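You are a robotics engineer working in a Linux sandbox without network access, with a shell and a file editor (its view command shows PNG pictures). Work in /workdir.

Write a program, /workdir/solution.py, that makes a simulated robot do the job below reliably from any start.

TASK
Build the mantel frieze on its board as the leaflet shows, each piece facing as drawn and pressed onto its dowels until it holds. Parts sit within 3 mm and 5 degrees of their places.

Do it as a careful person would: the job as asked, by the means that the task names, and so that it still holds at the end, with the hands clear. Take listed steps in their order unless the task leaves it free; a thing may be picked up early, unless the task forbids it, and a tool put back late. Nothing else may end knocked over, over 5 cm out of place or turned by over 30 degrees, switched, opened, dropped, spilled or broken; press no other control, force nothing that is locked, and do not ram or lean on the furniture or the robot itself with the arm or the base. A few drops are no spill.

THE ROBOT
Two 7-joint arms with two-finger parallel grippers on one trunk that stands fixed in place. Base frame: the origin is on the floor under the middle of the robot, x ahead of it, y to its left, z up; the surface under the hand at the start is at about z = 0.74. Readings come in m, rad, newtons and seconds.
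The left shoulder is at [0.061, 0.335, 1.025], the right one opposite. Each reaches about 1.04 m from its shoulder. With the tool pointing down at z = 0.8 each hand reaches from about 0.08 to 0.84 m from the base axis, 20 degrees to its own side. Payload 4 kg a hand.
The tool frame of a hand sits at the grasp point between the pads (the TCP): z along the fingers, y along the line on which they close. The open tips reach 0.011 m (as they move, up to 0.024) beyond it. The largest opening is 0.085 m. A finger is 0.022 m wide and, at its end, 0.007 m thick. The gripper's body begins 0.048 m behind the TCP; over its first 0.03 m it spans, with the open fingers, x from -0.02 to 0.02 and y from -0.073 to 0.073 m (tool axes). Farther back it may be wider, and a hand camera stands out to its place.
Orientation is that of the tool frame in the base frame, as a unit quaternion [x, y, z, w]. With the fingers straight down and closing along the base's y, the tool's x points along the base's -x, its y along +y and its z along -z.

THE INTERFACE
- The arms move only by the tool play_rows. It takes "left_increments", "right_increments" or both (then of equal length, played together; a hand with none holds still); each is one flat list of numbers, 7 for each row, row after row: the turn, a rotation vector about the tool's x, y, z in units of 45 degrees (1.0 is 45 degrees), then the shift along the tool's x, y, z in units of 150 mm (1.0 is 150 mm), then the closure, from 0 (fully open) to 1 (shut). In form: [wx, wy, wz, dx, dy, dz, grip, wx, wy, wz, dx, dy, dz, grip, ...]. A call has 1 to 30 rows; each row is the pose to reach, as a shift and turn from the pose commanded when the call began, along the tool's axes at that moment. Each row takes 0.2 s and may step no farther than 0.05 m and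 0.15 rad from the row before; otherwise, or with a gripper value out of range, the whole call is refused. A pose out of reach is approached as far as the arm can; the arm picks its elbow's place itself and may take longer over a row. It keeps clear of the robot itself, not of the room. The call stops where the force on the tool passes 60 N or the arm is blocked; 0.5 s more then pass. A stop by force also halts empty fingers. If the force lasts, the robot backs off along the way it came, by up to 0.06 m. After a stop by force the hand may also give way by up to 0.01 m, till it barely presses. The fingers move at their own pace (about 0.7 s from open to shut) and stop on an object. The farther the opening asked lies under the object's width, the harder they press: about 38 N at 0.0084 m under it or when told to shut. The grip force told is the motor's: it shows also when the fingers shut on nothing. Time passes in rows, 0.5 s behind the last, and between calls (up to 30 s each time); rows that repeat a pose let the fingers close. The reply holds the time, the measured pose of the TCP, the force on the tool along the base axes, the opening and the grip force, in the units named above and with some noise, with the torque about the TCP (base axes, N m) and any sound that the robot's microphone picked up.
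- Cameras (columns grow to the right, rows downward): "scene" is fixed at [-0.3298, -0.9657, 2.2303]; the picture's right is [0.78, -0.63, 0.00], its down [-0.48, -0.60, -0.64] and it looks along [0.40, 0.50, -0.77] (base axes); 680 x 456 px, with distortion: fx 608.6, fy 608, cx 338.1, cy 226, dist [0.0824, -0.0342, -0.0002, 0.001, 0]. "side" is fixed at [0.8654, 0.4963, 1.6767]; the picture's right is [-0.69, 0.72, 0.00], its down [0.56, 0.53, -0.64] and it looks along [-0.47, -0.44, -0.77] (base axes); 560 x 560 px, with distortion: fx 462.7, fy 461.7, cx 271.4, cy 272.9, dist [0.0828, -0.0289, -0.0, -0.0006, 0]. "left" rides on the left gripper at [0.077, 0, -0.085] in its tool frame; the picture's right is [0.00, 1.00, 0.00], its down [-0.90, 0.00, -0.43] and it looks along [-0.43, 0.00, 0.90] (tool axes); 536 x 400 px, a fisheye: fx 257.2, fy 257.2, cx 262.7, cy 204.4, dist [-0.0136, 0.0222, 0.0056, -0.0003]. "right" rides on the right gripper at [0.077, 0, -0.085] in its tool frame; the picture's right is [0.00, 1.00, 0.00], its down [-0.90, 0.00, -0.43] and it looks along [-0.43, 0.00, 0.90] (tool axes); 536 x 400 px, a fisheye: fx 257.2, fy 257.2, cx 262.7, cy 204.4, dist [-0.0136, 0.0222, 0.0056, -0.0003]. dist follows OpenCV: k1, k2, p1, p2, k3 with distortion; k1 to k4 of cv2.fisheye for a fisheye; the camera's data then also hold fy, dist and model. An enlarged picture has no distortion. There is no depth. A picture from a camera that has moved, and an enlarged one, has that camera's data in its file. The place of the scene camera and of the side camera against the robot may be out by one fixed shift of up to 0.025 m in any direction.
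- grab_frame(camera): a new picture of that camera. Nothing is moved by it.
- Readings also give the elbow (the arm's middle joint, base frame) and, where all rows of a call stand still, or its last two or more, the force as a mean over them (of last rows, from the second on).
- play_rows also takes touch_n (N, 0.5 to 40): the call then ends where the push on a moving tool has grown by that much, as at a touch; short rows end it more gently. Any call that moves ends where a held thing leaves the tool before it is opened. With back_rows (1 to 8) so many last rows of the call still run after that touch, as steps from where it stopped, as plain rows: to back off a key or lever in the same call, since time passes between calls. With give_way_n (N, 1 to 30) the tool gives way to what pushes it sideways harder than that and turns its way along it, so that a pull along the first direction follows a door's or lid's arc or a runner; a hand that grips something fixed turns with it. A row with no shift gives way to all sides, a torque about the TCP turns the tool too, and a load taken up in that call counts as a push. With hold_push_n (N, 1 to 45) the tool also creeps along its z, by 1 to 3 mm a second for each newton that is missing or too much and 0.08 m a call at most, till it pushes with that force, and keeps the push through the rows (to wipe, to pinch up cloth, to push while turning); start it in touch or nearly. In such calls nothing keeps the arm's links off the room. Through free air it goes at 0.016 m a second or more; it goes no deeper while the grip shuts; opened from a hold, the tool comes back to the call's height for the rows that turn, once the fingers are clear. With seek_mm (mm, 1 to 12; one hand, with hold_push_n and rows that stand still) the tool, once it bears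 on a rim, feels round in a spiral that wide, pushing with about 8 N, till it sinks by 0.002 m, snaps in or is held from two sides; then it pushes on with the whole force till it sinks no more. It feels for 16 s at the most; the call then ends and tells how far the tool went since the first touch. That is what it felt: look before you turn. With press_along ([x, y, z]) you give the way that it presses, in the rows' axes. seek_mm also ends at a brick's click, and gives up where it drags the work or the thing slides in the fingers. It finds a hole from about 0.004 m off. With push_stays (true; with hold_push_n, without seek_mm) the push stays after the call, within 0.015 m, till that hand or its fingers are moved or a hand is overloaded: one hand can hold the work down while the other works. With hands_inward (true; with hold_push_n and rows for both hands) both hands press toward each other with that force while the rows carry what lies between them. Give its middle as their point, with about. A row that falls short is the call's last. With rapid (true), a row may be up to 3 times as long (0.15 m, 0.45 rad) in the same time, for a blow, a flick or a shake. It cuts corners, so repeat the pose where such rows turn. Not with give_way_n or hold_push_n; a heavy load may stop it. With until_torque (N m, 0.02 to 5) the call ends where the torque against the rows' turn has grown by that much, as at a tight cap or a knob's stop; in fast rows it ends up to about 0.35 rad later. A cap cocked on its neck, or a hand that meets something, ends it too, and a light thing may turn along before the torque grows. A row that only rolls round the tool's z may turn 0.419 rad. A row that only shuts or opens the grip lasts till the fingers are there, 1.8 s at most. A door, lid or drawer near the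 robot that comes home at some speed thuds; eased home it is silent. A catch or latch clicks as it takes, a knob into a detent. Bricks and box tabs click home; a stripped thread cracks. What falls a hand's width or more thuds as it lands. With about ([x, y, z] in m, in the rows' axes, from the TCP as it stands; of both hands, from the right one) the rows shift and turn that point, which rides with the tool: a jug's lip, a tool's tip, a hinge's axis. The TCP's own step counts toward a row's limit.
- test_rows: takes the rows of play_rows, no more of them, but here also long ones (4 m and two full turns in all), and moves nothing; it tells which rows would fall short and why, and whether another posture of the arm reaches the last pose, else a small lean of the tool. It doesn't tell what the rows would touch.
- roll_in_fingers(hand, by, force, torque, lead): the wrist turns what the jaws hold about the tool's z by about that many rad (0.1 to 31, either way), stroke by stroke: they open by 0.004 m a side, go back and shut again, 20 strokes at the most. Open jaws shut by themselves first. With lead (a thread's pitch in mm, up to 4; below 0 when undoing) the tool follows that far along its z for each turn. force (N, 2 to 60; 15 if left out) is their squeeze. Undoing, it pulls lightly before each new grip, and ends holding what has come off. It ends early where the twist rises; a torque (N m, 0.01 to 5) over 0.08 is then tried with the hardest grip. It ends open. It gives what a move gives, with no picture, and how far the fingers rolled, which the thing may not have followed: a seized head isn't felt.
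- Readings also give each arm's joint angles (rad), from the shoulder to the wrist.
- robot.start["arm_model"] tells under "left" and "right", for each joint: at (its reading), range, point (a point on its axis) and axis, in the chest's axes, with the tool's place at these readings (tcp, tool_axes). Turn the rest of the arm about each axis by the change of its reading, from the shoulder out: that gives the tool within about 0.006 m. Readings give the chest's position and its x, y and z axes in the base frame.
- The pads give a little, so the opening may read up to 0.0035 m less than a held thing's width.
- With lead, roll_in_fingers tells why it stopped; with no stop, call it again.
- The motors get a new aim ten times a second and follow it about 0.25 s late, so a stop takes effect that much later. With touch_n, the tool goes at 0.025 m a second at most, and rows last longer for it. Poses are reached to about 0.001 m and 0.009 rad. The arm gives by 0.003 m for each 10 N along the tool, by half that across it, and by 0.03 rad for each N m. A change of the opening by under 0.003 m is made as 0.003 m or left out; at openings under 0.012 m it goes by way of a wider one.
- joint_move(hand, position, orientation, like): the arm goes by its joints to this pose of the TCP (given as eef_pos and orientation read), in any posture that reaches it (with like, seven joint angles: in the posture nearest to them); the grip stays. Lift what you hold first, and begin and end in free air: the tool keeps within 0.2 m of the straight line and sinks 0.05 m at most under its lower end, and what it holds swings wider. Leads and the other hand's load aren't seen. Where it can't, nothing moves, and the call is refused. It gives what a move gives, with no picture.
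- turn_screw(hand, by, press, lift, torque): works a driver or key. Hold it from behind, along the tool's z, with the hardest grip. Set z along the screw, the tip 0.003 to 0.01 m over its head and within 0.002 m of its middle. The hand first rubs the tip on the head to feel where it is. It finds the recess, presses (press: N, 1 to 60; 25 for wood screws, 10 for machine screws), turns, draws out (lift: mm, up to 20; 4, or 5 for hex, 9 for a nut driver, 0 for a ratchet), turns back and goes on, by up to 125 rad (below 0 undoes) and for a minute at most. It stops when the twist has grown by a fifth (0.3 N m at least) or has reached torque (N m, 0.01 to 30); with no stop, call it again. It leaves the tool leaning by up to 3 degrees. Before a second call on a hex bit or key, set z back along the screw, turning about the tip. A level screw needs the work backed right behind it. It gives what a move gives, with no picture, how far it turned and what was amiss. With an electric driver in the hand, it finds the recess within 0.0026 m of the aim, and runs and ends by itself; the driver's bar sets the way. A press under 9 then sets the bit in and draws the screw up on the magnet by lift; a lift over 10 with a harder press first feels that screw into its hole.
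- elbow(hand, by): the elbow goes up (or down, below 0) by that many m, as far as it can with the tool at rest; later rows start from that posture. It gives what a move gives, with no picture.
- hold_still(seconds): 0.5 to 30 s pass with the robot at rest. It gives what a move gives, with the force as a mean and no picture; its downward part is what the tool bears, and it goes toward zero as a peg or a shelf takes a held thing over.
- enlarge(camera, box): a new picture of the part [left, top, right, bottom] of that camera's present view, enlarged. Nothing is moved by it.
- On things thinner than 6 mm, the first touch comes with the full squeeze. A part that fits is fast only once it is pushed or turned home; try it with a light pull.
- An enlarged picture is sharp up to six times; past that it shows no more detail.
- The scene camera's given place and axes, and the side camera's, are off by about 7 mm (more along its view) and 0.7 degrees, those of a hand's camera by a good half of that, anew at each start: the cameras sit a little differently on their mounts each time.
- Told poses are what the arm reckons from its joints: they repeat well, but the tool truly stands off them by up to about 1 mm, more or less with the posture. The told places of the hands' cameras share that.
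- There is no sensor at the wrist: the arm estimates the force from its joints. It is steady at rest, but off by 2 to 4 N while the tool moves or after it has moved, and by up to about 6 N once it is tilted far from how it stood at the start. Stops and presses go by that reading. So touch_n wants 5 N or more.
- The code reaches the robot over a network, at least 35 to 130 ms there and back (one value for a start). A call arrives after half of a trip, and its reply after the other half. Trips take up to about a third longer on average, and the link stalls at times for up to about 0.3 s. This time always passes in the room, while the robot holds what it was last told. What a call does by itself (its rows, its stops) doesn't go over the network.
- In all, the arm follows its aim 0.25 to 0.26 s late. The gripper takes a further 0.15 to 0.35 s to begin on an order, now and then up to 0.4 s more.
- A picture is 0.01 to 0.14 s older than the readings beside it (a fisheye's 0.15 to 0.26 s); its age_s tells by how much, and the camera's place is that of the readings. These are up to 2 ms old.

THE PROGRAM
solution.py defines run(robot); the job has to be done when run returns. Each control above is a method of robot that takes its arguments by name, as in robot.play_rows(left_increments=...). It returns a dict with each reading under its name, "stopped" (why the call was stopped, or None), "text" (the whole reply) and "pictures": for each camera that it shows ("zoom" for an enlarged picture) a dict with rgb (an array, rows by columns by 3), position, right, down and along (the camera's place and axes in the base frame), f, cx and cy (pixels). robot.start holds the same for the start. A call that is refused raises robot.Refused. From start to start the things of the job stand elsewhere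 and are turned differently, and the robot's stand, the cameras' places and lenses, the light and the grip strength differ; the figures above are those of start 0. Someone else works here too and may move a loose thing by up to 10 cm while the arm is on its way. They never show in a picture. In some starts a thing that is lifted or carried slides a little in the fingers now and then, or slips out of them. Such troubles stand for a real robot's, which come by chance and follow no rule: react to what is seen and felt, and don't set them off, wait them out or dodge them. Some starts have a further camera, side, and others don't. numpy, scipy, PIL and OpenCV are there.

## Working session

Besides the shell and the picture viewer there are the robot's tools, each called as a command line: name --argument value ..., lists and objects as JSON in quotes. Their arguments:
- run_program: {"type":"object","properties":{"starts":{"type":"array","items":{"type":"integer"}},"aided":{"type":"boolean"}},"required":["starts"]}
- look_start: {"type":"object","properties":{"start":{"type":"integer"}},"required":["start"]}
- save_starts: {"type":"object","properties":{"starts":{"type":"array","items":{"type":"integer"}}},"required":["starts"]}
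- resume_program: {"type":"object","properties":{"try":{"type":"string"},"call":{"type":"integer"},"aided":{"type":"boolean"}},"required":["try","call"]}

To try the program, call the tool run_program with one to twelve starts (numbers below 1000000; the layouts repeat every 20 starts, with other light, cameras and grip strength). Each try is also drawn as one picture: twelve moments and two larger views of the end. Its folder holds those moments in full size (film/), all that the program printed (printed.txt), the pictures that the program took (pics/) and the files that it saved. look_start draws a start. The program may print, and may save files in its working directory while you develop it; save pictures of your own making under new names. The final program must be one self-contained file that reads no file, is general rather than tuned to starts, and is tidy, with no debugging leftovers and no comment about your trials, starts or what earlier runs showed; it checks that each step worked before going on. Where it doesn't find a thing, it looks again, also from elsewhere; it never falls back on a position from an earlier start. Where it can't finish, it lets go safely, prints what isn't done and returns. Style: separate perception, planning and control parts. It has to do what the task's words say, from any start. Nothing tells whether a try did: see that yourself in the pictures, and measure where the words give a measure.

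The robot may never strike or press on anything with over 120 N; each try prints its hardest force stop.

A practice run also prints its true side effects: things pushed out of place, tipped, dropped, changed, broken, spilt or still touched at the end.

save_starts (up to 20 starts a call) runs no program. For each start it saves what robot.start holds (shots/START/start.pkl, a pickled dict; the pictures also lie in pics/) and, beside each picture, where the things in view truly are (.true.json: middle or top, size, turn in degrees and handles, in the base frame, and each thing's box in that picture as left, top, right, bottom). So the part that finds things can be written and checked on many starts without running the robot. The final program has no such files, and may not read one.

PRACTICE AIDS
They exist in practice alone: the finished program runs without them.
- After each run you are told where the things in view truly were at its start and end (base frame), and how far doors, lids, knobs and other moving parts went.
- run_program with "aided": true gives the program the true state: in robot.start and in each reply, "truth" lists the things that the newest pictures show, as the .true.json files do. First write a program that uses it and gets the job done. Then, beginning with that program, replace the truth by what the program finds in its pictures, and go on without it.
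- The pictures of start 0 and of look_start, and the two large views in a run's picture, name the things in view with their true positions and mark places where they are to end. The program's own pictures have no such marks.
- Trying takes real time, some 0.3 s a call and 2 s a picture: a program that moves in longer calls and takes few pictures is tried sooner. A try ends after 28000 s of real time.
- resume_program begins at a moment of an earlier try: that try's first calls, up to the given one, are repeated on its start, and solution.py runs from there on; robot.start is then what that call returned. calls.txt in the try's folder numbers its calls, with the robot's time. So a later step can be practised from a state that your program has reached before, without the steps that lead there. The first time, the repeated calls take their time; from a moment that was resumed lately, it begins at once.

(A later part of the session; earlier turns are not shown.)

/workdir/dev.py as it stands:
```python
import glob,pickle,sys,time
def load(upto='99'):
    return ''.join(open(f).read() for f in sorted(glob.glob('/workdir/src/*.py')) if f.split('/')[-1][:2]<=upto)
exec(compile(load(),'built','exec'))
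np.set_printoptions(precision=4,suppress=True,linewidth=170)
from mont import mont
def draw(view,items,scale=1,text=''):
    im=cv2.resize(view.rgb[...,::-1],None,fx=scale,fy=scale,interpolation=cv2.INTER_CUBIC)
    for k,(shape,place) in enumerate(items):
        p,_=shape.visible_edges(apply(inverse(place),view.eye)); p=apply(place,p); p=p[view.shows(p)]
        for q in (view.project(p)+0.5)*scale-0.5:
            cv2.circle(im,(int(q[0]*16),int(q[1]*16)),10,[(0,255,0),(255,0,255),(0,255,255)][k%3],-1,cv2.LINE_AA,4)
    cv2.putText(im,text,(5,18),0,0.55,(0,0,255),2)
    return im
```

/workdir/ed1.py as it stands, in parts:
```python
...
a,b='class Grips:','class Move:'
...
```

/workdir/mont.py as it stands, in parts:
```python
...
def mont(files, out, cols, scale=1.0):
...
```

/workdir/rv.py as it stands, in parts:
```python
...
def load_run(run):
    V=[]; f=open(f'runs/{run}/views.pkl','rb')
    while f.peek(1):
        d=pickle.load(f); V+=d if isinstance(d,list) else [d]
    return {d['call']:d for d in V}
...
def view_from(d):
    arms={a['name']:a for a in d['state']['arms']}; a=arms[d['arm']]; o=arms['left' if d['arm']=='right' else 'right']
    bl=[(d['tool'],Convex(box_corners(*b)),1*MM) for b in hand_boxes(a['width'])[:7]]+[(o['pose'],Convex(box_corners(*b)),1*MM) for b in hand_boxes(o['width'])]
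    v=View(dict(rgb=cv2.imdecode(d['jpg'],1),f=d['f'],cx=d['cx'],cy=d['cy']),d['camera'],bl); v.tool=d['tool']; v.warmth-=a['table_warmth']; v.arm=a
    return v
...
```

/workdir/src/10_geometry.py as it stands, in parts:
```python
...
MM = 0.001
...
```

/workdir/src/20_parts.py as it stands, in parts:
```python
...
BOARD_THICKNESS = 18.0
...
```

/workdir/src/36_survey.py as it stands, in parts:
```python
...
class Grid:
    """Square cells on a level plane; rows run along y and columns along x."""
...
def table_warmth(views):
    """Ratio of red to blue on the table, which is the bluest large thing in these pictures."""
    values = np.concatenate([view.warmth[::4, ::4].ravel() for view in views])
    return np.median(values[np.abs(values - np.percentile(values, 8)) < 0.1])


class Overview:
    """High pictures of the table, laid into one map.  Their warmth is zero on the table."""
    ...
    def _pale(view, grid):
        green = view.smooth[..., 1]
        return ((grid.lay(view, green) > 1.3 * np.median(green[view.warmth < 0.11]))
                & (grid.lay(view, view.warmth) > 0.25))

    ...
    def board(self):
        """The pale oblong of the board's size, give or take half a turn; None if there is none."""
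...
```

```bash
cd /workdir; cat src/70_job.py | head -330
```

```text
# ======================================================================================
# Control, part 2: moving about, and looking
# ======================================================================================

class Scout:
    """Moves the hands through free air, and uses their cameras to learn the scene."""

    SURVEY = ((0.40, 0.47, 0, -8), (0.40, 0.18, 0, -8),         # the camera's x and y; yaw, pitch
              (0.66, 0.10, 180, -12), (0.66, 0.50, 180, -12))
    SURVEY_HEIGHT = 1.16
    WIDE = box_corners((-0.75, -1.0, 1), (0.75, 0.55, 1))        # in the camera's frame
    CALIBRATION = ((170, 0, 0.11), (80, -15, 0.13), (0, 0, 0.13),    # yaw, pitch; y on the board
                   (0, -25, 0.03), (0, 22, 0.05))
    SLANT = 1.1     # of the line of sight to a strip's end or side
    EASY_POSTURE = (-0.8, 0.4, 0.0, 1.9, 0.0, 1.1, 0.0)

    def __init__(self, body, scene, planner):
        self.body, self.scene, self.planner = body, scene, planner

    def go(self, arm, goal, tolerance=5 * MM):
        arrived = self.body.play(arm, self.planner.route(arm, goal) + [goal] * 2)
        miss = to_twist(inverse(goal) @ arm.pose)
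        if not arrived or max(np.linalg.norm(miss[:3]), 0.1 * np.linalg.norm(miss[3:])) > tolerance:
            self.planner.failures.append((arm, goal))
            raise Setback(f"the {arm.name} hand did not get to its pose")

    def park(self, arm):
        if np.linalg.norm(arm.aim[:3, 3] - arm.home[:3, 3]) > 0.03:
            self.go(arm, arm.home, 0.03)

    def make_ready(self, arm):
        """Clear the other arm out of the way, and unwind this one if its shoulder has flipped."""
        if not self.body.other(arm).load:
            self.park(self.body.other(arm))
        if not arm.load and (np.abs(arm.joints[[0, 2]]).max() > 2.2 or arm.joints[1] < -0.3):
            self.park(arm)
            self.body.change_posture(arm, self.EASY_POSTURE)

    def take_viewpoint(self, arms, target, distance, sight=-EZ, **wishes):
        """Bring the camera of the arm that suits best to look at the target; returns that arm."""
        for reach in distance * np.array([1, 1.4, 2]):
            choices = [(*self.planner.viewpoint(arm, target, reach, sight, **wishes), arm) for arm in arms]
            _, tool, arm = min(choices, key=lambda choice: choice[0])
            if tool is not None:
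                self.make_ready(arm)
                self.go(arm, tool, 0.02)
                return arm
        raise Setback("there is no pose to look from")

    def look_at(self, target, distance, field, sight=-EZ, **wishes):
        """A picture of the field, which is a set of points round the target."""
        return self.body.look(self.take_viewpoint(self.body.arms, target, distance, sight, **wishes), field)

    def survey(self, nudge):
        """Wide pictures of the whole table, as {arm: views}."""
        views = {arm: [] for arm in self.body.arms}
        for arm in self.body.arms:
            self.make_ready(arm)
            arm.opening = MAX_OPENING       # shut fingers would hide the middle of the picture
            for x, y, yaw, pitch in self.SURVEY:
                tool = hand_pose((0, 0, 0), yaw * DEG, pitch * DEG)
                tool[:3, 3] = np.add((x, y * arm.side, self.SURVEY_HEIGHT), nudge) - (tool @ arm.mount)[:3, 3]
                self.go(arm, arm.reach.pulled_in(tool), 0.03)
                views[arm].append(self.body.look_ahead(arm, self.WIDE, 4 * MM))
            change = table_warmth(views[arm])
            arm.table_warmth += change
            for view in views[arm]:
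                view.warmth -= change
        return views

    def calibrate(self, arm):
        """Find how the camera truly sits on the hand, from pictures of the board's dowels."""
        views, fits = [], []
        for yaw, pitch, y in self.CALIBRATION:
            board = self.scene.board
            target = board[:3, 3] + EY * y * arm.side
            attitude = hand_pose((0, 0, 0), yaw * DEG * arm.side, pitch * DEG)
            self.take_viewpoint([arm], target, 0.21, attitude[:3, :3] @ CLEAR_SIGHT, attitude=attitude)
            view = self.body.look(arm, target + box_corners((-0.1, -0.1, 0), (0.1, 0.1, 0)))
            ways = [board] if fits else [board, board @ turn(EZ, np.pi)]
            fit = max((fit_board(view, way) for way in ways), key=lambda fit: fit.matches[0].weights.sum())
            if len(fit.matches[0].points) >= 12:
                views.append(view)
                fits.append(fit)
                self.scene.board = fit.pose
        if len(fits) < 4:
            raise Setback("the board's dowels did not show")
        mount, board, scatter = solve_mount(views, fits, arm.mount, self.scene.board)
        if scatter > 2:
            raise Setback("the pictures of the board did not agree")
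        arm.mount, arm.board = mount, board

    def take_bearings(self, nudge):
        """Learn the whole scene; the nudge shifts the survey's viewpoints."""
        scene, survey = self.scene, self.survey(nudge)
        views = [view for arm_views in survey.values() for view in arm_views]
        overview = Overview(views, scene.table_height)
        scene.board = overview.board()
        if scene.board is None:
            raise Setback("the board was not found")
        scene.stand = overview.stand(scene.board)
        if not scene.stand:
            raise Setback("the leaflet's stand was not found")
        for arm in self.body.arms[::-1]:
            self.calibrate(arm)
            for view in survey[arm]:
                view.camera = view.tool @ arm.mount
        middle = np.mean([arm.board[:3, 3] for arm in self.body.arms], 0)
        scene.board = shift(*middle) @ turn(EZ, heading(arm.board))
        scene.table_height = middle[2] - BOARD_THICKNESS * MM
        overview = Overview(views, scene.table_height)
        scene.table_outline = overview.table_outline()
        scene.stand = overview.stand(scene.board) or scene.stand
        refresh(scene, views, scene.table_outline.min(0), scene.table_outline.max(0))

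    def survey_again(self, nudge):
        scene, views = self.scene, [view for arm_views in self.survey(nudge).values() for view in arm_views]
        doubted = [piece for piece in scene.loose if scene.surplus(piece.kind) > 0]
        refresh(scene, views, scene.table_outline.min(0), scene.table_outline.max(0), doubted)
        scene.blocked, scene.is_stale = [], False

    def whole_view(self, piece, border=0.025):
        """A picture of the piece with a border round it, and the corners of that field."""
        corners = apply(piece.pose, box_corners(piece.kind.low - border, piece.kind.high + border))
        if piece.kind.is_long:
            return self.look_at(piece.middle, 0.275 + border, corners, wide=piece.pose[:3, 1]), corners
        return self.look_at(piece.middle, 0.175 + border, corners), corners

    def easiest(self, spots):
        """Points, each with the level direction it faces, in order of how easy they are to look at."""
        def effort(spot):
            point, sight = spot[0], -EZ - self.SLANT * spot[1]
            return min(self.planner.viewpoint(arm, point, 0.19, sight)[0] for arm in self.body.arms)

        return sorted(spots, key=effort)

    def look_aslant(self, point, outward):
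        field = point + box_corners((-0.035,) * 3, (0.035,) * 3)
        return self.look_at(point, 0.19, field, -EZ - self.SLANT * outward)

    def ends(self, strip):
        along = unit(strip.pose[:3, 1] * (1, 1, 0))
        return self.easiest([(strip.middle + way * strip.kind.high[1], way) for way in (along, -along)])

    def find_holes(self, band, view):
        """Learn which face of the band has the holes: from the view at hand, or else from its sides."""
        if read_holes(self.scene, view, band):
            return
        along, across = band.pose[:3, 1], unit(np.cross(EZ, band.pose[:3, 1]))
        spots = [(band.middle + y * MM * along, way) for _, y in BAND.holes for way in (across, -across)]
        for spot in self.easiest(spots):
            if read_holes(self.scene, self.look_aslant(*spot), band):
                return

    def read_strip(self, strip, view):
        """Learn which strip this is, how it lies and which way it faces."""
        for end in self.ends(strip):
            if read_profile(self.scene, strip, self.look_aslant(*end), [view]) > 0.9:
                break
        if strip.kind is BAND:
            self.find_holes(strip, view)

    def inspect(self, piece):
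        """Identify a piece on the table anew from close by; returns what is found in its stead."""
        scene, (view, corners) = self.scene, self.whole_view(piece)
        low, high = corners.min(0)[:2] - 0.03, corners.max(0)[:2] + 0.03
        found = refresh(scene, [view], low, high, [piece])
        found = [new for new in found if new.distance_to(piece.middle) < 0.01]
        for new in found:
            if new.kind.is_long:
                self.read_strip(new, view)
            new.inspected = True
        if any(scene.surplus(kind) < 0 for kind in scene.wanted(True)):
            refresh(scene, [view], low, high)       # two strips side by side may have been taken for one
        return [new for new in found if new in scene.pieces]

    def look_round(self, point, radius, sights):
        """Pictures, along each of these lines of sight, of the table round this point."""
        point = np.r_[point[:2], self.scene.table_height + 0.012]
        field = point + box_corners((-radius, -radius, 0), (radius, radius, 0))
        return [self.look_at(point, 2 * radius, field, sight) for sight in sights]

    def seek(self, lost):
        """Look for a piece that has been moved, or has fallen, near where it was."""
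        self.scene.forget([lost])
        if lost.kind.is_long:
            self.seek_strip(lost)
        else:
            views = self.look_round(lost.middle, 0.15, [(0, 0.35, -1), (0.35, 0, -1), (0, -0.35, -1)])
            search(self.scene, views, lost.kind, lost.middle, 0.15)

    def seek_strip(self, lost):
        """A strip that does not lie free on the table is made out from one of its ends."""
        scene, kind = self.scene, lost.kind
        lost.pose = kind.settled(lost.pose, scene.table_height)
        view, corners = self.whole_view(lost, 0.08)
        found = refresh(scene, [view], corners.min(0)[:2], corners.max(0)[:2])
        strips = [piece for piece in found if piece.kind.is_long]
        if any(gap_round(scene, piece) > 5 * MM for piece in strips):
            return
        scene.forget(found)
        guesses = filter(None, [along_fresh_edge(scene, view, lost), (strips or [lost])[0]])
        for end, outward in (end for guess in guesses for end in self.ends(guess)):
            views = self.look_round(end, 0.11, [-EZ - ahead * outward + aside * np.cross(EZ, outward)
                                                for ahead, aside in ((0.3, 0.35), (0.8, 0), (0.3, -0.35))])
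            piece = add_fallen(scene, views, kind, end, outward)
            if piece:
                break
        else:
            scene.pieces += strips
            return
        if piece.askew:
            views.append(self.whole_view(piece)[0])
            rough, piece.pose = piece.pose, fit_freely(scene, views, piece, 4 * MM, end).pose
            if not is_possible(scene, piece):
                piece.pose = rough
            if kind is BAND:
                self.find_holes(piece, views[-1])

    def search_further(self, kind):
        """Look for a piece that the scene lacks: each step of this generator looks somewhere else."""
        yield self.survey_again((0.03, 0, -0.02))
        for x, y in ((0.04, 0), (-0.06, 0), (-0.16, 0)) if kind.is_long else ((0, 0.17), (0, 0), (0, -0.17)):
            yield self.seek(Piece(kind, self.scene.board @ shift(x, y)))
        yield self.survey_again((-0.03, 0.04, -0.04))

    def candidates(self, kind):
        """The likeliest loose pieces of this kind, or else those that may have been taken for another."""
        loose = sorted(self.scene.loose, key=lambda piece: -piece.score)
        return ([piece for piece in loose if piece.kind is kind][:len(self.scene.free_slots(kind))]
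                or [piece for piece in loose if piece.kind.is_long == kind.is_long
                    and self.scene.surplus(piece.kind) > 0 and not piece.inspected and not piece.askew])

    def find(self, kind, near):
        """A loose piece of this kind that has just been seen from close by, or None."""
        searches = self.search_further(kind)
        for _ in range(30):
            if not self.candidates(kind) and not any(self.candidates(kind) for _ in searches):
                break
            piece = min(self.candidates(kind),
                        key=lambda piece: (not piece.askew, np.linalg.norm(piece.middle - near)))
            if piece.askew and piece.inspected:
                piece.inspected = False     # whatever is done next may shift it
                return piece
            found = [] if piece.askew else self.inspect(piece)
            for new in found:
                if new.kind is kind:
                    return new
            if not found:
                self.seek(piece)
        return None


# ======================================================================================
# Control, part 3: handling one piece
# ======================================================================================

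class Handler:
    """Picks a piece up, sets it down or onto its dowels, and presses it home."""

    CLOSE = box_corners((-0.7, -0.65, 1), (0.7, 0.65, 1))        # in the camera's frame
    HOVER = 35 * MM
    OVER_DOWELS = (DOWEL_HEIGHT + 2.5) * MM
    SEATED = 3.5 * MM           # a piece that has dropped onto its dowels stands lower than this
    ASIDE = 2.5 * MM            # a piece comes down this much farther from its neighbours
    GIVE = 0.15 * MM            # by this much the hand gives way to each newton from the side
    PRESS_FORCE = 42.0

    def __init__(self, body, scene, planner, scout):
        self.body, self.scene, self.planner, self.scout = body, scene, planner, scout

    def over(self, tool):
        """The pose that the fingers come down from: above, and square to the line they close on."""
        return shift(*self.HOVER * unit(EZ - tool[2, 1] * tool[:3, 1])) @ tool

    def approach(self, arm, tool, width):
        self.scout.make_ready(arm)
        arm.opening = min(width + FINGER_SLACK, MAX_OPENING)
        self.scout.go(arm, self.over(tool))

    def grasp(self, arm, piece, tool, width):
        self.body.glide(arm, tool, step=0.005, touch_n=9)
        if np.linalg.norm(arm.pose[:3, 3] - tool[:3, 3]) > 3 * MM:
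            self.planner.failures.append((arm, tool))
            raise Setback(f"the fingers met something on their way to the {piece.kind.name}")
        self.body.set_fingers(arm, 0.0)
        if not -3.5 * MM < arm.width - width < 2 * MM:
            self.planner.failures.append((arm, tool))
            raise Setback(f"the fingers did not close on the {piece.kind.name} as they should")
        arm.load, arm.hold, arm.load_width = piece, inverse(piece.pose) @ tool, width

    def check_load(self, arm):
        arm.load.pose = arm.pose @ inverse(arm.hold)
        if arm.width < arm.load_width - 4.5 * MM:
            raise Setback(f"the {arm.load.kind.name} slipped in the fingers")

    def pick(self, move):
        arm, piece = move.arm, move.piece
        grip = inverse(piece.pose) @ move.start @ move.hold
        self.approach(arm, piece.pose @ grip, move.width)
        if not track(self.scene, self.body.look_ahead(arm, self.CLOSE), piece):
            raise Setback(f"the {piece.kind.name} is not where it was")
        piece.pose = piece.pose @ grip @ inverse(move.hold)
        self.body.glide(arm, self.over(piece.pose @ move.hold), rest=0)
        self.grasp(arm, piece, piece.pose @ move.hold, move.width)
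        piece.askew = False
        self.body.glide(arm, shift(z=self.HOVER) @ arm.aim, step=0.012, rest=0)
        self.check_load(arm)

    def ease_off(self, arm):
        """Take back the part of a downward move that only loaded the arm."""
        overtravel = arm.pose[2, 3] - arm.aim[2, 3]
        if overtravel > 1.5 * MM:
            self.body.glide(arm, shift(z=overtravel - 0.5 * MM) @ arm.aim, rest=0)

    def release(self, arm):
        """Open the fingers a little, and draw them up off the piece."""
        arm.load = None
        self.body.set_fingers(arm, arm.width + FINGER_SLACK)
        self.body.glide(arm, self.over(arm.aim), step=0.012, rest=0)

    def sight_load(self, arm, at_board, observer=None, may_have_slid=False):
        """Measure the load's pose, and the board's beside it; returns the arm's own view."""
        scene, piece = self.scene, arm.load
        self.check_load(arm)
        views = [self.body.look_ahead(arm, self.CLOSE)]
        tool = views[0].tool
        if at_board:
            scene.set_board(board_in_view(scene, views[0], arm.board, piece.middle))
        if observer:
```

```bash
cd /workdir; cat src/70_job.py | tail -n +331
```

```text
            end = piece.middle + piece.pose[:3, 1] * 0.19 * np.sign(piece.pose[1, 1] * observer.side)
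            view = self.body.look(observer, end + box_corners((-0.06, -0.06, -0.05), (0.06, 0.06, 0.03)))
            view.camera = scene.board @ inverse(board_in_view(scene, view, observer.board, end)) @ view.camera
            views.append(view)
        fit = locate_held(scene, views, piece, tool, may_have_slid)
        if fit.support < FOUND and not may_have_slid:
            fit = locate_held(scene, views, piece, tool, True)
        if fit.support < FOUND:
            raise Setback(f"the {piece.kind.name} does not lie in the fingers as it should")
        piece.pose, arm.hold = fit.pose, inverse(fit.pose) @ tool
        return views[0]

    def carry(self, arm, goal):
        self.scout.go(arm, goal @ arm.hold)
        self.check_load(arm)

    def shift_load(self, arm, goal, **options):
        """A short move that takes the load from its measured pose to the goal."""
        self.body.glide(arm, goal @ inverse(arm.load.pose) @ arm.aim, step=0.008, **options)
        self.check_load(arm)

    def set_down(self, arm, goal):
        piece = arm.load
        self.carry(arm, shift(z=self.HOVER) @ goal)
        self.sight_load(arm, False, may_have_slid=True)
        self.shift_load(arm, shift(z=self.HOVER) @ goal, rest=0)
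        self.shift_load(arm, shift(z=-1 * MM) @ goal, touch_n=8)
        if piece.middle[2] - apply(goal, piece.kind.middle)[2] > 5 * MM:
            self.scene.blocked.append((goal, piece.kind.boxes))
            self.scene.is_stale = True
            raise Setback(f"something is in the way under the {piece.kind.name}")
        piece.pose = shift(*(piece.middle - apply(goal, piece.kind.middle))[:2]) @ goal
        self.release(arm)

    def pass_on(self, move):
        """Carry the load to where the other hand takes it, and draw back."""
        giver, taker, piece = move.arm, move.onward.arm, move.piece
        self.carry(giver, move.goal)
        self.sight_load(giver, False, may_have_slid=True)
        tool = piece.pose @ move.onward.hold
        self.scout.make_ready(taker)
        taker.opening = min(move.onward.width + FINGER_SLACK, MAX_OPENING)
        self.scout.go(taker, tool @ STAND_OFF)
        try:
            self.body.glide(taker, tool @ shift(z=-self.HOVER), rest=0)
            self.grasp(taker, piece, tool, move.onward.width)
        finally:
            idle = giver if taker.load else taker
            idle.load = None
            self.body.set_fingers(idle, max(idle.opening, idle.width + FINGER_SLACK))
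            self.body.glide(idle, idle.aim @ STAND_OFF, step=0.012)
        self.scout.park(giver)

    def empty(self, arm):
        """Get rid of whatever is between the fingers: a load is left on a free part of the table."""
        piece = arm.load
        if piece:
            self.body.set_fingers(arm, 0.0)
            piece.pose = arm.pose @ inverse(arm.hold)
            if arm.width > 6 * MM:
                self.scout.make_ready(arm)
                goal = self.planner.resting_place(arm)
                if goal is not None:
                    self.scout.go(arm, shift(z=self.HOVER) @ goal @ arm.hold, 0.01)
                self.body.glide(arm, shift(z=-self.HOVER - 0.015) @ arm.aim, step=0.005, touch_n=7)
                piece.pose = arm.pose @ inverse(arm.hold)
            arm.load = None
        if arm.opening == 0 and arm.width > 3 * MM:
            self.release(arm)

    def hole_offsets(self, piece, place):
        """How far the piece's holes stand from where they would be at that place, in its axes."""
        holes = np.c_[piece.kind.holes * MM, np.zeros(len(piece.kind.holes))]
        return apply(inverse(place) @ piece.pose, holes) - holes

    def line_up(self, arm, goal, observer):
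        """Bring the holes of the load, which has just been sighted, to where they are at the goal."""
        for _ in range(3):
            self.shift_load(arm, goal)
            if not observer:
                return
            self.sight_load(arm, True, observer)
            if np.abs(self.hole_offsets(arm.load, goal)[:, :2]).max() < 0.6 * MM:
                return

    def slide_on(self, arm, goal):
        """Lower the load onto its dowels.  Where it sticks, give way to the side and wriggle it."""
        tare, tool = arm.force, shift(z=-1 * MM) @ goal @ inverse(arm.load.pose) @ arm.aim
        self.body.glide(arm, tool, step=0.008, touch_n=14, pressing=True)
        for radius in (0.5 * MM, 1.0 * MM):
            height = arm.pose[2, 3] - tool[2, 3]
            if height < self.SEATED + 1 * MM:
                break
            middle = shift(*(arm.force - tare)[:2] * self.GIVE, max(height - 6.5 * MM, 0)) @ tool
            wriggle = [shift(*point) @ middle for point in circle(radius, 6)]
            self.body.play(arm, [middle, *wriggle, middle, middle], pressing=True)
        self.ease_off(arm)
        self.check_load(arm)

    def insert(self, move):
        """Bring the load over its dowels by eye, and slide it onto them."""
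        scene, arm, piece = self.scene, move.arm, move.arm.load
        kind, place = piece.kind, inverse(scene.board) @ move.goal

        def over(height, aside=0.0):
            return scene.board @ shift(x=aside * kind.away, z=height) @ place

        beside = [other.kind.high[2] for other in scene.placed if abs(other.slot[0, 3] - place[0, 3]) < 0.045]
        clear = max(beside, default=DOWEL_HEIGHT * MM) + 0.014
        self.carry(arm, over(clear, self.ASIDE))
        observer = self.body.other(arm) if kind.is_long else None
        if observer:
            end = apply(over(0.02), (0, 0.2 * observer.side * np.sign(move.goal[1, 1]), 0))
            self.scout.take_viewpoint([observer], end, 0.19, (0.3 * -kind.away, -0.6 * observer.side, -1))
        self.sight_load(arm, True, observer, may_have_slid=True)
        self.shift_load(arm, over(clear, self.ASIDE), rest=0)
        self.shift_load(arm, over(self.OVER_DOWELS, self.ASIDE), touch_n=10)
        self.sight_load(arm, True, observer)
        self.body.snapped = False
        for _ in range(4):
            if self.planner.clearance(arm, over(0)[None])[0] < -0.5 * MM:
                raise Setback(f"the {kind.name} has slid too far in the fingers")
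            self.line_up(arm, over(self.OVER_DOWELS), observer)
            self.slide_on(arm, over(0))
            if self.is_seated(arm, place, observer) or not self.draw_off(arm, place, observer):
                break
        else:
            raise Setback(f"the {kind.name} does not go onto its dowels")
        piece.slot, piece.pose = move.slot, scene.board @ move.slot
        self.release(arm)

    def is_seated(self, arm, place, observer):
        """Whether the load sits low on the dowels of this place on the board."""
        if self.body.snapped:
            return True
        self.sight_load(arm, True, observer)
        offsets = np.abs(self.hole_offsets(arm.load, self.scene.board @ place)).max(0)
        return self.body.snapped or (offsets[2] < self.SEATED and offsets[:2].max() < 4 * MM)

    def draw_off(self, arm, place, observer):
        """Raise the load just clear of its dowels.  If it clings to them, lower it and return False."""
        height = self.hole_offsets(arm.load, self.scene.board @ place)[:, 2].min()
        self.body.glide(arm, shift(z=np.clip(self.OVER_DOWELS - height, 2 * MM, 6 * MM)) @ arm.aim)
        view = self.sight_load(arm, True, observer)
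        height = self.hole_offsets(arm.load, self.scene.board @ place)[:, 2].min()
        rise = board_rise(self.scene, view, arm.board, arm.load.middle, height)
        clings = rise > 2.5 * MM or height - rise < self.SEATED
        if clings:
            self.body.glide(arm, shift(z=-max(rise, 0)) @ arm.pose, step=0.002, pressing=True)
        return not clings

    def point_at(self, arm, tool):
        """Shut the fingers in free air, and bring them just over this pose."""
        self.scout.make_ready(arm)
        if arm.opening > 0:
            self.body.glide(arm, self.planner.clear_above(arm), rest=0)
            self.body.set_fingers(arm, 0.0)
        self.scout.go(arm, shift(z=0.008) @ tool)

    def drag(self, piece):
        """Bear lightly on a piece that cannot be gripped where it lies, and slide it over the table."""
        choice = self.planner.drag(piece)
        if choice is None:
            raise Setback(f"there is no way to bring the {piece.kind.name} to its place")
        arm, tool, way = choice
        self.point_at(arm, tool)
        self.body.glide(arm, shift(z=-0.008) @ tool, step=0.004, touch_n=6)
        bearing = shift(z=-2.5 * MM) @ arm.pose
        stroke = straight(bearing, way @ bearing, 0.006)
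        self.body.play(arm, [bearing, bearing, *stroke, stroke[-1]], pressing=True)
        self.body.glide(arm, shift(z=self.HOVER) @ arm.aim, step=0.012)
        piece.pose = way @ piece.pose

    def push(self, arm, tool):
        """Bear down at this pose with growing force; True if the piece is heard or felt to be home."""
        body = self.body
        body.glide(arm, shift(z=4 * MM) @ tool)
        tare, force = arm.force, np.zeros(3)
        lean_on = np.array([0, 0, -3.0 * MM])
        while body.glide(arm, shift(*lean_on) @ tool, step=0.004, pressing=True) and not body.snapped:
            force = arm.force - tare
            if force[2] > self.PRESS_FORCE or lean_on[2] < -0.04:
                break
            deeper = np.clip((self.PRESS_FORCE + 3 - force[2]) * 0.4, 2, 5) * MM
            lean_on += np.r_[force[:2] * self.GIVE, -deeper]
        is_down = force[2] > self.PRESS_FORCE and abs(arm.pose[2, 3] - tool[2, 3]) < 2.5 * MM
        body.glide(arm, shift(z=0.012) @ tool, step=0.01, rest=1)
        return is_down or body.snapped

    def press(self, piece):
        """Press a piece that sits on its dowels: in the middle, and if need be toward its ends."""
        reach = 0.8 * np.abs(piece.kind.holes).max(0) * MM
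        is_home = []
        for offset in (0 * reach, reach, -reach):
            choice = None if self.body.snapped else self.planner.press_pose(piece, offset)
            if choice:
                self.point_at(*choice)
                is_home.append(self.push(*choice))
        piece.holds = self.body.snapped or any(is_home[-1:])
        if not piece.holds:
            piece.slot = None
            raise Setback(f"the {piece.kind.name} does not go home")


# ======================================================================================
# The job
# ======================================================================================

class Job:
    """Works through the leaflet, one step at a time, and recovers from setbacks."""

    PATIENCE = 30       # steps for one piece

    def __init__(self, robot):
        self.body, self.scene = Body(robot), Scene()
        self.planner = Planner(self.scene, self.body.arms)
        self.scout = Scout(self.body, self.scene, self.planner)
        self.handler = Handler(self.body, self.scene, self.planner, self.scout)
        self.focus = np.array([0.5, 0.0, 0.75])     # where a piece was last taken or left
        self.piece = None                           # the piece in work

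    def missing(self):
        """The kinds of the pieces that do not yet hold on the board, in the leaflet's order."""
        done = [piece.kind for piece in self.scene.pieces if piece.holds]
        return [kind for kind in LEAFLET_ORDER for _ in range(len(kind.slots) - done.count(kind))]

    def move_one(self, kind):
        """Bring a piece of this kind onto its dowels or one stage nearer to them, or make room for it."""
        piece = self.scout.find(kind, self.focus)
        if piece is None:
            raise GiveUp(f"no {kind.name} is to be found")
        self.focus = piece.middle
        move = self.planner.next_move(piece) or self.planner.handover(piece) or self.make_room(piece)
        self.piece = move.piece if move else piece
        if move is None:
            self.handler.drag(piece)
            return
        self.handler.pick(move)
        if move.onward:
            self.handler.pass_on(move)
            move = move.onward
        if move.slot is None:
            self.handler.set_down(move.arm, move.goal)
            self.focus = piece.middle
        else:
            self.handler.insert(move)

    def make_room(self, piece):
        """A move that takes a neighbour away from a piece that the fingers cannot get at, or None."""
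        for neighbour in self.planner.crowding(piece):
            for other in [neighbour] if neighbour.askew else self.scout.inspect(neighbour):
                move = self.planner.move_aside(other, piece)
                if move:
                    return move
        return None

    def recover(self):
        """After a setback: empty the hands, and look for the piece that was in work."""
        for arm in self.body.arms:
            self.handler.empty(arm)
        piece, self.piece = self.piece, None
        if piece and piece.slot is None:
            self.focus = piece.middle
            self.scout.seek(piece)

    def step(self, attempt):
        unpressed = [piece for piece in self.scene.placed if not piece.holds]
        if self.scene.table_outline is None:
            self.scout.take_bearings(np.array([0.02, 0.02, -0.01]) * (attempt % 4))
        elif unpressed:
            self.piece = unpressed[0]
            self.handler.press(self.piece)
        elif self.scene.is_stale:
            self.scout.survey_again((0, 0, 0))
        else:
            self.move_one(self.missing()[0])
        self.piece = None

    def fit_next(self):
        """Work on until one more piece holds."""
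        count, trouble = len(self.missing()), None
        for attempt in range(self.PATIENCE):
            try:
                if trouble:
                    self.recover()
                self.step(attempt)
                trouble = None
            except TROUBLES as setback:
                trouble = setback
            if len(self.missing()) < count:
                return
        raise GiveUp(trouble or f"the {self.missing()[0].name} gets no nearer to its place")

    def build(self):
        while self.missing():
            self.fit_next()

    def clear_hands(self):
        for arm in sorted(self.body.arms, key=lambda arm: arm.load is None):
            for _ in range(3):
                try:
                    self.handler.empty(arm)
                    self.scout.park(arm)
                    break
                except TROUBLES as setback:
                    print(f"While clearing the hands: {setback}.")


def run(robot):
    job = Job(robot)
    try:
        job.build()
        print("The frieze is built, and every piece holds.")
    except GiveUp as reason:
        missing = ", ".join(kind.name for kind in job.missing())
        print(f"Not finished: {reason}. Still to be fitted: {missing}.")
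    job.clear_hands()
```

```bash
cd /workdir; cat rv.py; cat hooks.py; ls runs/044_start86 runs/044_start86/pics | head -80
```

```text
from dev import *
def load_run(run):
    V=[]; f=open(f'runs/{run}/views.pkl','rb')
    while f.peek(1):
        d=pickle.load(f); V+=d if isinstance(d,list) else [d]
    return {d['call']:d for d in V}
def scene_from(st):
    sc=Scene(); sc.table_height,sc.table_outline,sc.board,sc.stand=st['scene']
    for k,T,score,slot,holds,insp,*rest in st['pieces']:
        p=Piece(LEAFLET_ORDER[k],T,score); p.slot=None if slot is None else p.kind.slots[slot]; p.holds=holds; p.askew=bool(rest and rest[0]); sc.pieces.append(p)
    return sc
def view_from(d):
    arms={a['name']:a for a in d['state']['arms']}; a=arms[d['arm']]; o=arms['left' if d['arm']=='right' else 'right']
    bl=[(d['tool'],Convex(box_corners(*b)),1*MM) for b in hand_boxes(a['width'])[:7]]+[(o['pose'],Convex(box_corners(*b)),1*MM) for b in hand_boxes(o['width'])]
    v=View(dict(rgb=cv2.imdecode(d['jpg'],1),f=d['f'],cx=d['cx'],cy=d['cy']),d['camera'],bl); v.tool=d['tool']; v.warmth-=a['table_warmth']; v.arm=a
    return v
def tw(T): return ' '.join(f'{v:.1f}' for v in to_twist(T)*[1e3,1e3,1e3,57.3,57.3,57.3])
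if __name__=='__main__':
    R=load_run(sys.argv[1]); ims=[]
    for c in eval(sys.argv[2]):
        d=R[c]; v=view_from(d); sc=scene_from(d['state'])
        ims.append(draw(v,[(p.kind.shape,p.pose) for p in sc.pieces] if len(sys.argv)>3 else [],text=str(c)))
    mont(ims,'v/a.png',min(3,len(ims)),1 if len(ims)<7 else 0.8)


# ---------------- development only ----------------
import pickle,time,os,traceback
np.set_printoptions(precision=4,suppress=True,linewidth=170)
def tw(T): return ' '.join(f'{v:.1f}' for v in to_twist(T)*[1e3,1e3,1e3,57.3,57.3,57.3])
class Counter:
    def __init__(s,robot): s.r=robot; s.n=0; s.start=robot.start; s.Refused=robot.Refused; s.last=robot.start; s.truth=None
    def __getattr__(s,k):
        def f(**a):
            r=getattr(s.r,k)(**a); s.n+=1
            if 'time' in r and 'left_eef_pos' in r: s.last=r
            if r.get('stopped') or r.get('heard'): log('   !',str(r.get('stopped')).replace('the force on the tool changed by as much as was asked; the commanded pose now lies on the row\'s line, as far along as the tool got','touch'),r.get('heard'))
            if k=='joint_move': log('   joint_move',a['hand'],r[a['hand']+'_joint angles'])
            return r
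        return f
T0=time.time(); ROBOT=None; VIEWS=[]
def log(*a):
    with open('log.txt','a') as f: print(f'[{ROBOT.n} {ROBOT.last["time"]:.0f}s {time.time()-T0:.0f}]',*a,file=f)
def hook(owner,name,after=None,before=None):
    old=owner[name] if isinstance(owner,dict) else getattr(owner,name)
    def new(*a,**k):
        if before: before(*a,**k)
        r=old(*a,**k)
        if after: after(r,*a,**k)
        return r
    owner.__setitem__(name,new) if isinstance(owner,dict) else setattr(owner,name,new)
G=globals()
def ki(k): return LEAFLET_ORDER.index(k)
def rest_i(p): return [i for i,r in enumerate(p.kind.rests) if any(np.allclose(r@s,p.kind.nearest_rest(p.pose)) for s in p.kind.symmetries)][0]
def pname(p): return f'{p.kind.name[:4]}{rest_i(p)}({p.middle[0]:.3f},{p.middle[1]:.3f},{heading(p.pose@inverse(p.kind.nearest_rest(p.pose)))/DEG:.0f}) {p.score:.2f}'+(f' ASKEW z{p.middle[2]:.3f} up{p.pose[2,:3].round(2)}' if p.askew else '')
def state(job):
    sc=job.scene
    return dict(scene=(sc.table_height,sc.table_outline,sc.board,sc.stand),focus=job.focus,
        pieces=[(ki(p.kind),p.pose,p.score,None if p.slot is None else [i for i,s in enumerate(p.kind.slots) if s is p.slot][0],p.holds,p.inspected,p.askew) for p in sc.pieces],
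        arms=[{k:v for k,v in a.__dict__.items() if k not in('reach','load','lens','home')} for a in job.body.arms])
def restore(job,st):
    sc=job.scene; sc.table_height,sc.table_outline,sc.board,sc.stand=st['scene']; job.focus=st['focus']
    for k,T,score,slot,holds,insp,*rest in st['pieces']:
        p=Piece(LEAFLET_ORDER[k],T,score); p.slot=None if slot is None else p.kind.slots[slot]; p.holds,p.inspected=holds,insp; p.askew=bool(rest and rest[0]); sc.pieces.append(p)
    for a,d in zip(job.body.arms,st['arms']): d.pop('home',0); a.__dict__.update(d)
def on_look(v,body,arm,*a,**k):
    v.call=ROBOT.n; VIEWS.append(dict(call=ROBOT.n,arm=arm.name,state=state(JOB),camera=v.camera,tool=v.tool,f=v.f,cx=v.centre[0],cy=v.centre[1],jpg=cv2.imencode('.png',v.rgb,[cv2.IMWRITE_PNG_COMPRESSION,1])[1],load=[JOB.scene.pieces.index(x.load) if x.load else None for x in body.arms]))
    with open('views.pkl','ab') as f: pickle.dump(VIEWS.pop(),f)
hook(Body,'look',on_look)
hook(G,'solve_mount',lambda r,views,fits,m,b: log('mount',tw(inverse(m)@r[0]),'board',tw(r[1]),f'rms {r[2]:.2f}',[len(f.matches[0].points)//2 for f in fits]))
hook(G,'refresh',lambda r,sc,*a,**k: log('refresh',[sum(p.kind is k for p in sc.loose) for k in LEAFLET_ORDER],', '.join(map(pname,r))))
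LAST={}
hook(G,'along_fresh_edge',lambda r,*a: log('fresh edge',r and pname(r)))
hook(G,'read_profile',lambda r,sc,p,*a: log('profile',pname(p),f'share {r:.2f}'))
hook(G,'read_holes',lambda r,sc,v,p: log('holes',v.call,r,pname(p),'was',LAST['was']),lambda sc,v,p: LAST.update(was=pname(p)))
hook(G,'fit_on_table',lambda r,*a,**k: LAST.update(fit=r))
hook(G,'fit_freely',lambda r,*a,**k: LAST.update(fit=r))
hook(G,'search_window',lambda r,sc,maps,kind,c,*a: log('  window',c,r and f'{r.support:.2f} {r.evidence:.3f} {tw(r.pose)}'))
hook(G,'add_fallen',lambda r,sc,views,kind,point,outward=EY: log('SEARCH',[v.call for v in views],ki(kind),tuple(point.round(3).tolist()),tuple(outward.round(2).tolist()),'->',r and pname(r)))
hook(G,'track',lambda r,sc,v,p: log('track',r,f'{LAST["fit"].support:.2f}',tw(inverse(LAST['p'])@LAST['fit'].pose)),lambda sc,v,p: LAST.update(p=p.pose))
hook(G,'board_in_view',lambda r,sc,v,guess,focus,*a,**k: LAST.update(b=LAST.get('b','')+' B '+tw(shift(*-focus)@r@inverse(guess)@shift(*focus))))
def on_held(r,sc,views,p,tool,search):
    d=inverse(sc.board)@r.pose; s=min(p.kind.slots,key=lambda s:abs(s[1,3]-d[1,3])); d=min((inverse(s)@d@y for y in p.kind.symmetries),key=lambda d:abs(heading(d)))
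    slide=inverse(tool)@r.pose@inverse(p.pose)@tool
    if np.linalg.norm(slide[:3,3])>3*MM or turn_between(np.eye(4),slide)>3.5*DEG: SLIDES.append(ROBOT.n)
    log(f'  held {r.support:.2f} slide',tw(slide),'| at',tw(d),'|',LAST.pop('b',''))
hook(G,'locate_held',on_held)
hook(Planner,'next_move',lambda m,pl,p: m and log(f'MOVE {p.kind.name} {m.arm.name} w{m.width*1e3:.0f} tilt {tilt_of(m.start@m.hold)/DEG:.0f}/{tilt_of(m.goal@m.hold)/DEG:.0f}', 'to',m.goal[:3,3].round(3),'slot' if m.slot is not None else 'stage','q',m.arm.joints[:3]))
def on_play(r,body,arm,path,pressing=False,**k):
    m=to_twist(inverse(path[-1])@arm.pose)
    if r and not pressing and len(path)>6 and (np.linalg.norm(m[:3])>4*MM or np.linalg.norm(m[3:])>2*DEG):
        log('   MISS',arm.name,tw(inverse(path[-1])@arm.pose),'goal',path[-1][:3,3],'z',path[-1][:3,2],'x',path[-1][:3,0],'post',np.array(arm.reach.posture(path[-1])),'q',arm.joints,ROBOT.last['text'][:220].replace('\n',' | '))
hook(Body,'play',on_play)
def on_glide(r,body,arm,path,pressing=False,**k):
    if pressing and len(path)>1: LAST['push']=LAST.get('push','')+f' {arm.pose[2,3]*1e3:.1f}:{arm.force[0]:.0f},{arm.force[1]:.0f},{arm.force[2]:.0f}'
hook(Body,'play',on_glide)
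hook(Handler,'push',lambda r,h,arm,tool: log('  push',h.body.snapped,arm.name,f'tilt {tilt_of(tool)/DEG:.0f} z0 {tool[2,3]*1e3:.1f}',LAST.pop('push','')))
hook(Handler,'slide_on',lambda r,h,arm,goal: log('  slide',LAST['push'].count(':')>1 and (STUCK.append(ROBOT.n) or 'STUCK') or '',LAST.pop('push','')),lambda h,arm,goal: LAST.pop('push',''))
hook(G,'board_rise',lambda r,*a: (log(f'  board rise {r*1e3:.1f}'),SETBACKS.append((ROBOT.n,f'redo {r*1e3:.0f}'))))
hook(Planner,'move_aside',lambda m,pl,p,c: log('ASIDE',pname(p),m and (m.arm.name,m.goal[:3,3].round(3),round(heading(m.goal)/DEG))))
STUCK=[]
hook(Planner,'drag',lambda r,pl,p: (log('DRAG',pname(p),r and (r[0].name,tw(r[1]),tw(r[2]))),SETBACKS.append((ROBOT.n,'drag'))))
hook(Handler,'drag',lambda r,h,p: log('  dragged',LAST.pop('push','')))
hook(Planner,'handover',lambda m,pl,p: log('HANDOVER',pname(p),m and (m.arm.name,f'w{m.width*1e3:.0f}/{m.onward.width*1e3:.0f}',tw(m.goal),'holds',tw(m.hold),'|',tw(m.onward.hold),'to',tw(m.onward.goal))))
hook(Handler,'grasp',lambda r,h,arm,*a: h.body.other(arm).load and log('  both hold',arm.width,arm.force,h.body.other(arm).force))
hook(Handler,'release',before=lambda h,arm: log('  release',LAST.pop('push','')))
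hook(Handler,'pick',lambda r,h,m: log(f'  picked w{m.arm.width*1e3:.1f}',m.arm.force))
def checkpoint(job,kind):
    pickle.dump(state(job),open(f'state{ROBOT.n}.pkl','wb')); log('== checkpoint',kind.name)
hook(Job,'move_one',before=checkpoint)
hook(Scout,'take_bearings',lambda r,s,*a: SETBACKS.append(''.join(str(sum(p.kind is k for p in s.scene.loose)) for k in LEAFLET_ORDER)))
hook(Scout,'survey_again',lambda r,s,*a: SETBACKS.append((ROBOT.n,'survey')))
SETBACKS=[]; SLIDES=[]
def short(t): return t.replace('the ','').replace(' of fingers','')[:60]
hook(Setback,'__init__',lambda r,s,*a: (log('SETBACK',*a,[round(x.width*1e3,1) for x in JOB.body.arms]),SETBACKS.append((ROBOT.n,short(str(a[0]))))))
hook(GiveUp,'__init__',lambda r,s,*a: (log('GIVEUP',*a),SETBACKS.append((ROBOT.n,'GIVEUP',short(str(a[0]))))))
def guarded(old):
    def new(*a,**k):
        try: return old(*a,**k)
        except (ValueError,IndexError,cv2.error) as e: log(traceback.format_exc()); SETBACKS.append((ROBOT.n,'CRASH',repr(e))); raise
    return new
Job.step=guarded(Job.step); Job.recover=guarded(Job.recover)
PATIENCE=None; SEEK=None; RESUME=None; DROPS=0; DROP_KINDS=range(7); STOP=None; TIMES=1; ROLL=(0,0); WHEN=(0.2,1)
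def dropping_carry(self,arm,goal,old=Handler.carry):
    k=ki(arm.load.kind); key=('dropped',len(self.scene.placed))
    if k in DROP_KINDS and RNG.random()<DROPS and LAST.get(key,0)<TIMES and np.abs((inverse(self.scene.board)@goal)[:2,3]).max()<0.2 and abs((inverse(self.scene.board)@goal)[0,3])<0.085 and goal[2,2]>0.99:
        LAST[key]=LAST.get(key,0)+1
        path=self.planner.route(arm,goal@arm.hold); n=max(2,int(len(path)*RNG.uniform(*WHEN)))
        if ROLL[1]:
            self.body.play(arm,path[:n]); P=arm.aim@inverse(arm.hold); m=apply(P,arm.load.kind.middle); a=RNG.uniform(*ROLL)*DEG*RNG.choice([-1,1])
            R=shift(*m)@turn(P[:3,1],a)@shift(*-m)@arm.aim; low=Boxes([(np.eye(4),hand_boxes(arm.width+0.02))]).lowest(R[None])[0]
            R=shift(z=max(0,self.scene.table_height+0.06-low))@R; self.body.glide(arm,R); path=[R]*8; n=4
        self.body.play(arm,path[:max(n-3,1)]); piece,arm.load=arm.load,None
        part=path[max(n-3,1):n+3]; part=straight(arm.aim,part[0],0.045)+part[1:]; rows=np.reshape(arm.rows(part),(-1,7)); rows[1:,6]=max(0,1-(arm.width+0.02)/MAX_OPENING)
        self.body._move(arm,part[-1],False,'play_rows',**{arm.name+'_increments':rows.ravel().tolist()})
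        piece.pose=part[-2 if len(part)>1 else -1]@inverse(arm.hold); arm.opening=arm.width+0.008; self.body.glide(arm,shift(z=0.03)@arm.aim)
        raise Setback('TEST DROP '+piece.kind.name[:4])
    old(self,arm,goal)
def on_route(rows,pl,arm,goal):
    body=Boxes([(np.eye(4),hand_boxes(arm.width))]+([(inverse(arm.hold),arm.load.kind.boxes)] if arm.load else []))
    g=body.gaps(np.array(rows),pl.scene.obstacles(arm.load),0.01)
    if g.min()<0.002: log('   ROUTE gap',(g*1e3).round().astype(int)); SETBACKS.append((ROBOT.n,f'gap {g.min()*1e3:.0f}')) if g[2:-2].size and g[2:-2].min()<0 else 0
hook(Planner,'route',on_route)
Handler.carry=dropping_carry
def run(robot):
    global ROBOT,JOB,RNG
    ROBOT=Counter(robot); RNG=np.random.default_rng()
    if RESUME:
        first=pickle.load(open(f'/workdir/runs/{RESUME[0]}/start.pkl','rb')); ROBOT.start=first; ROBOT.n=RESUME[1]
    pickle.dump(dict(ROBOT.start),open('start.pkl','wb'))
    JOB=Job(ROBOT)
    if RESUME: restore(JOB,pickle.load(open(f'/workdir/runs/{RESUME[0]}/state{RESUME[1]}.pkl','rb')))
    if PATIENCE: Job.PATIENCE=PATIENCE
    if STOP: JOB.missing=lambda old=JOB.missing: old() if len(old())>18-STOP else []
    try:
        if SEEK: JOB.scout.seek(Piece(LEAFLET_ORDER[SEEK[0]],shift(*SEEK[1:3],0.74)@turn(EZ,SEEK[3]*DEG)))
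        try: JOB.build()
        except GiveUp: pass
        JOB.clear_hands()
    except Exception as e: print(traceback.format_exc()[-2500:]); SETBACKS.append(('CRASH',repr(e)))
    print(f'{time.time()-T0:.0f}s END',sum(p.holds for p in JOB.scene.pieces),'hold;',SETBACKS,'slides',SLIDES,'stuck',STUCK)
runs/044_start86:
calls.txt
film
film.png
log.txt
pics
printed.txt
solution.py
start.pkl
state110.pkl
state141.pkl
state155.pkl
state184.pkl
state200.pkl
state232.pkl
state263.pkl
state294.pkl
state324.pkl
state367.pkl
state398.pkl
state412.pkl
state439.pkl
state468.pkl
state483.pkl
state512.pkl
state557.pkl
state570.pkl
state585.pkl
state614.pkl
state630.pkl
state669.pkl
state684.pkl
state702.pkl
state736.pkl
state755.pkl
state795.pkl
state81.pkl
views.pkl

runs/044_start86/pics:
000_left.json
000_left.png
000_right.json
000_right.png
000_scene.json
000_scene.png
000_side.json
000_side.png
009_zoom.json
009_zoom.png
014_zoom.json
014_zoom.png
018_zoom.json
018_zoom.png
021_zoom.json
021_zoom.png
026_zoom.json
026_zoom.png
032_zoom.json
032_zoom.png
036_zoom.json
036_zoom.png
038_zoom.json
038_zoom.png
044_zoom.json
044_zoom.png
049_zoom.json
049_zoom.png
053_zoom.json
053_zoom.png
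056_zoom.json
056_zoom.png
061_zoom.json
061_zoom.png
067_zoom.json
067_zoom.png
071_zoom.json
071_zoom.png
073_zoom.json
073_zoom.png
```

```bash
cd /workdir; cat > t50.py <<'E'
from rv import *
R=load_run('044_start86'); cs=[c for c in sorted(R) if c<=28]; print(cs)
views=[view_from(R[c]) for c in cs]
for arm in ('left','right'):
    vs=[v for v in views if v.arm['name']==arm]; ch=table_warmth(vs); print(arm,ch)
    for v in vs: v.warmth-=ch
ov=Overview(views,0.74)
top = Grid(*ov.EXTENT, ov.CELL, ov.height + BOARD_THICKNESS * MM)
seen = np.array([top.seen(view) for view in views])
pale = np.array([ov._pale(view, top) for view in views])
field = ((2 * pale - 1) * seen).sum(0) / np.maximum(seen.sum(0), 1)
for v in views:
    g=v.smooth[...,1]; print(np.median(g[v.warmth<0.11]), np.percentile(g,[50,90,99]))
ims=[v.rgb for v in views]+[np.dstack([((field+1)*127).astype(np.uint8)]*3)]
mont(ims,'v/a.png',3,0.8)
print(ov.board())
E
python3 t50.py
```

```text
[6, 10, 13, 15, 19, 23, 26, 28]
left -0.121920004
right -0.1897227
149.89844 [122.4358 153.4815 239.8608]
149.5411 [120.5943 176.441  251.1991]
143.71198 [142.8269 242.4007 250.0932]
176.413 [163.8342 183.7022 254.7762]
183.98863 [134.3255 186.9603 254.8539]
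192.73308 [140.987  223.1383 254.9836]
207.83812 [207.113  254.8644 254.995 ]
180.11116 [167.6721 185.8518 254.7203]
None
```

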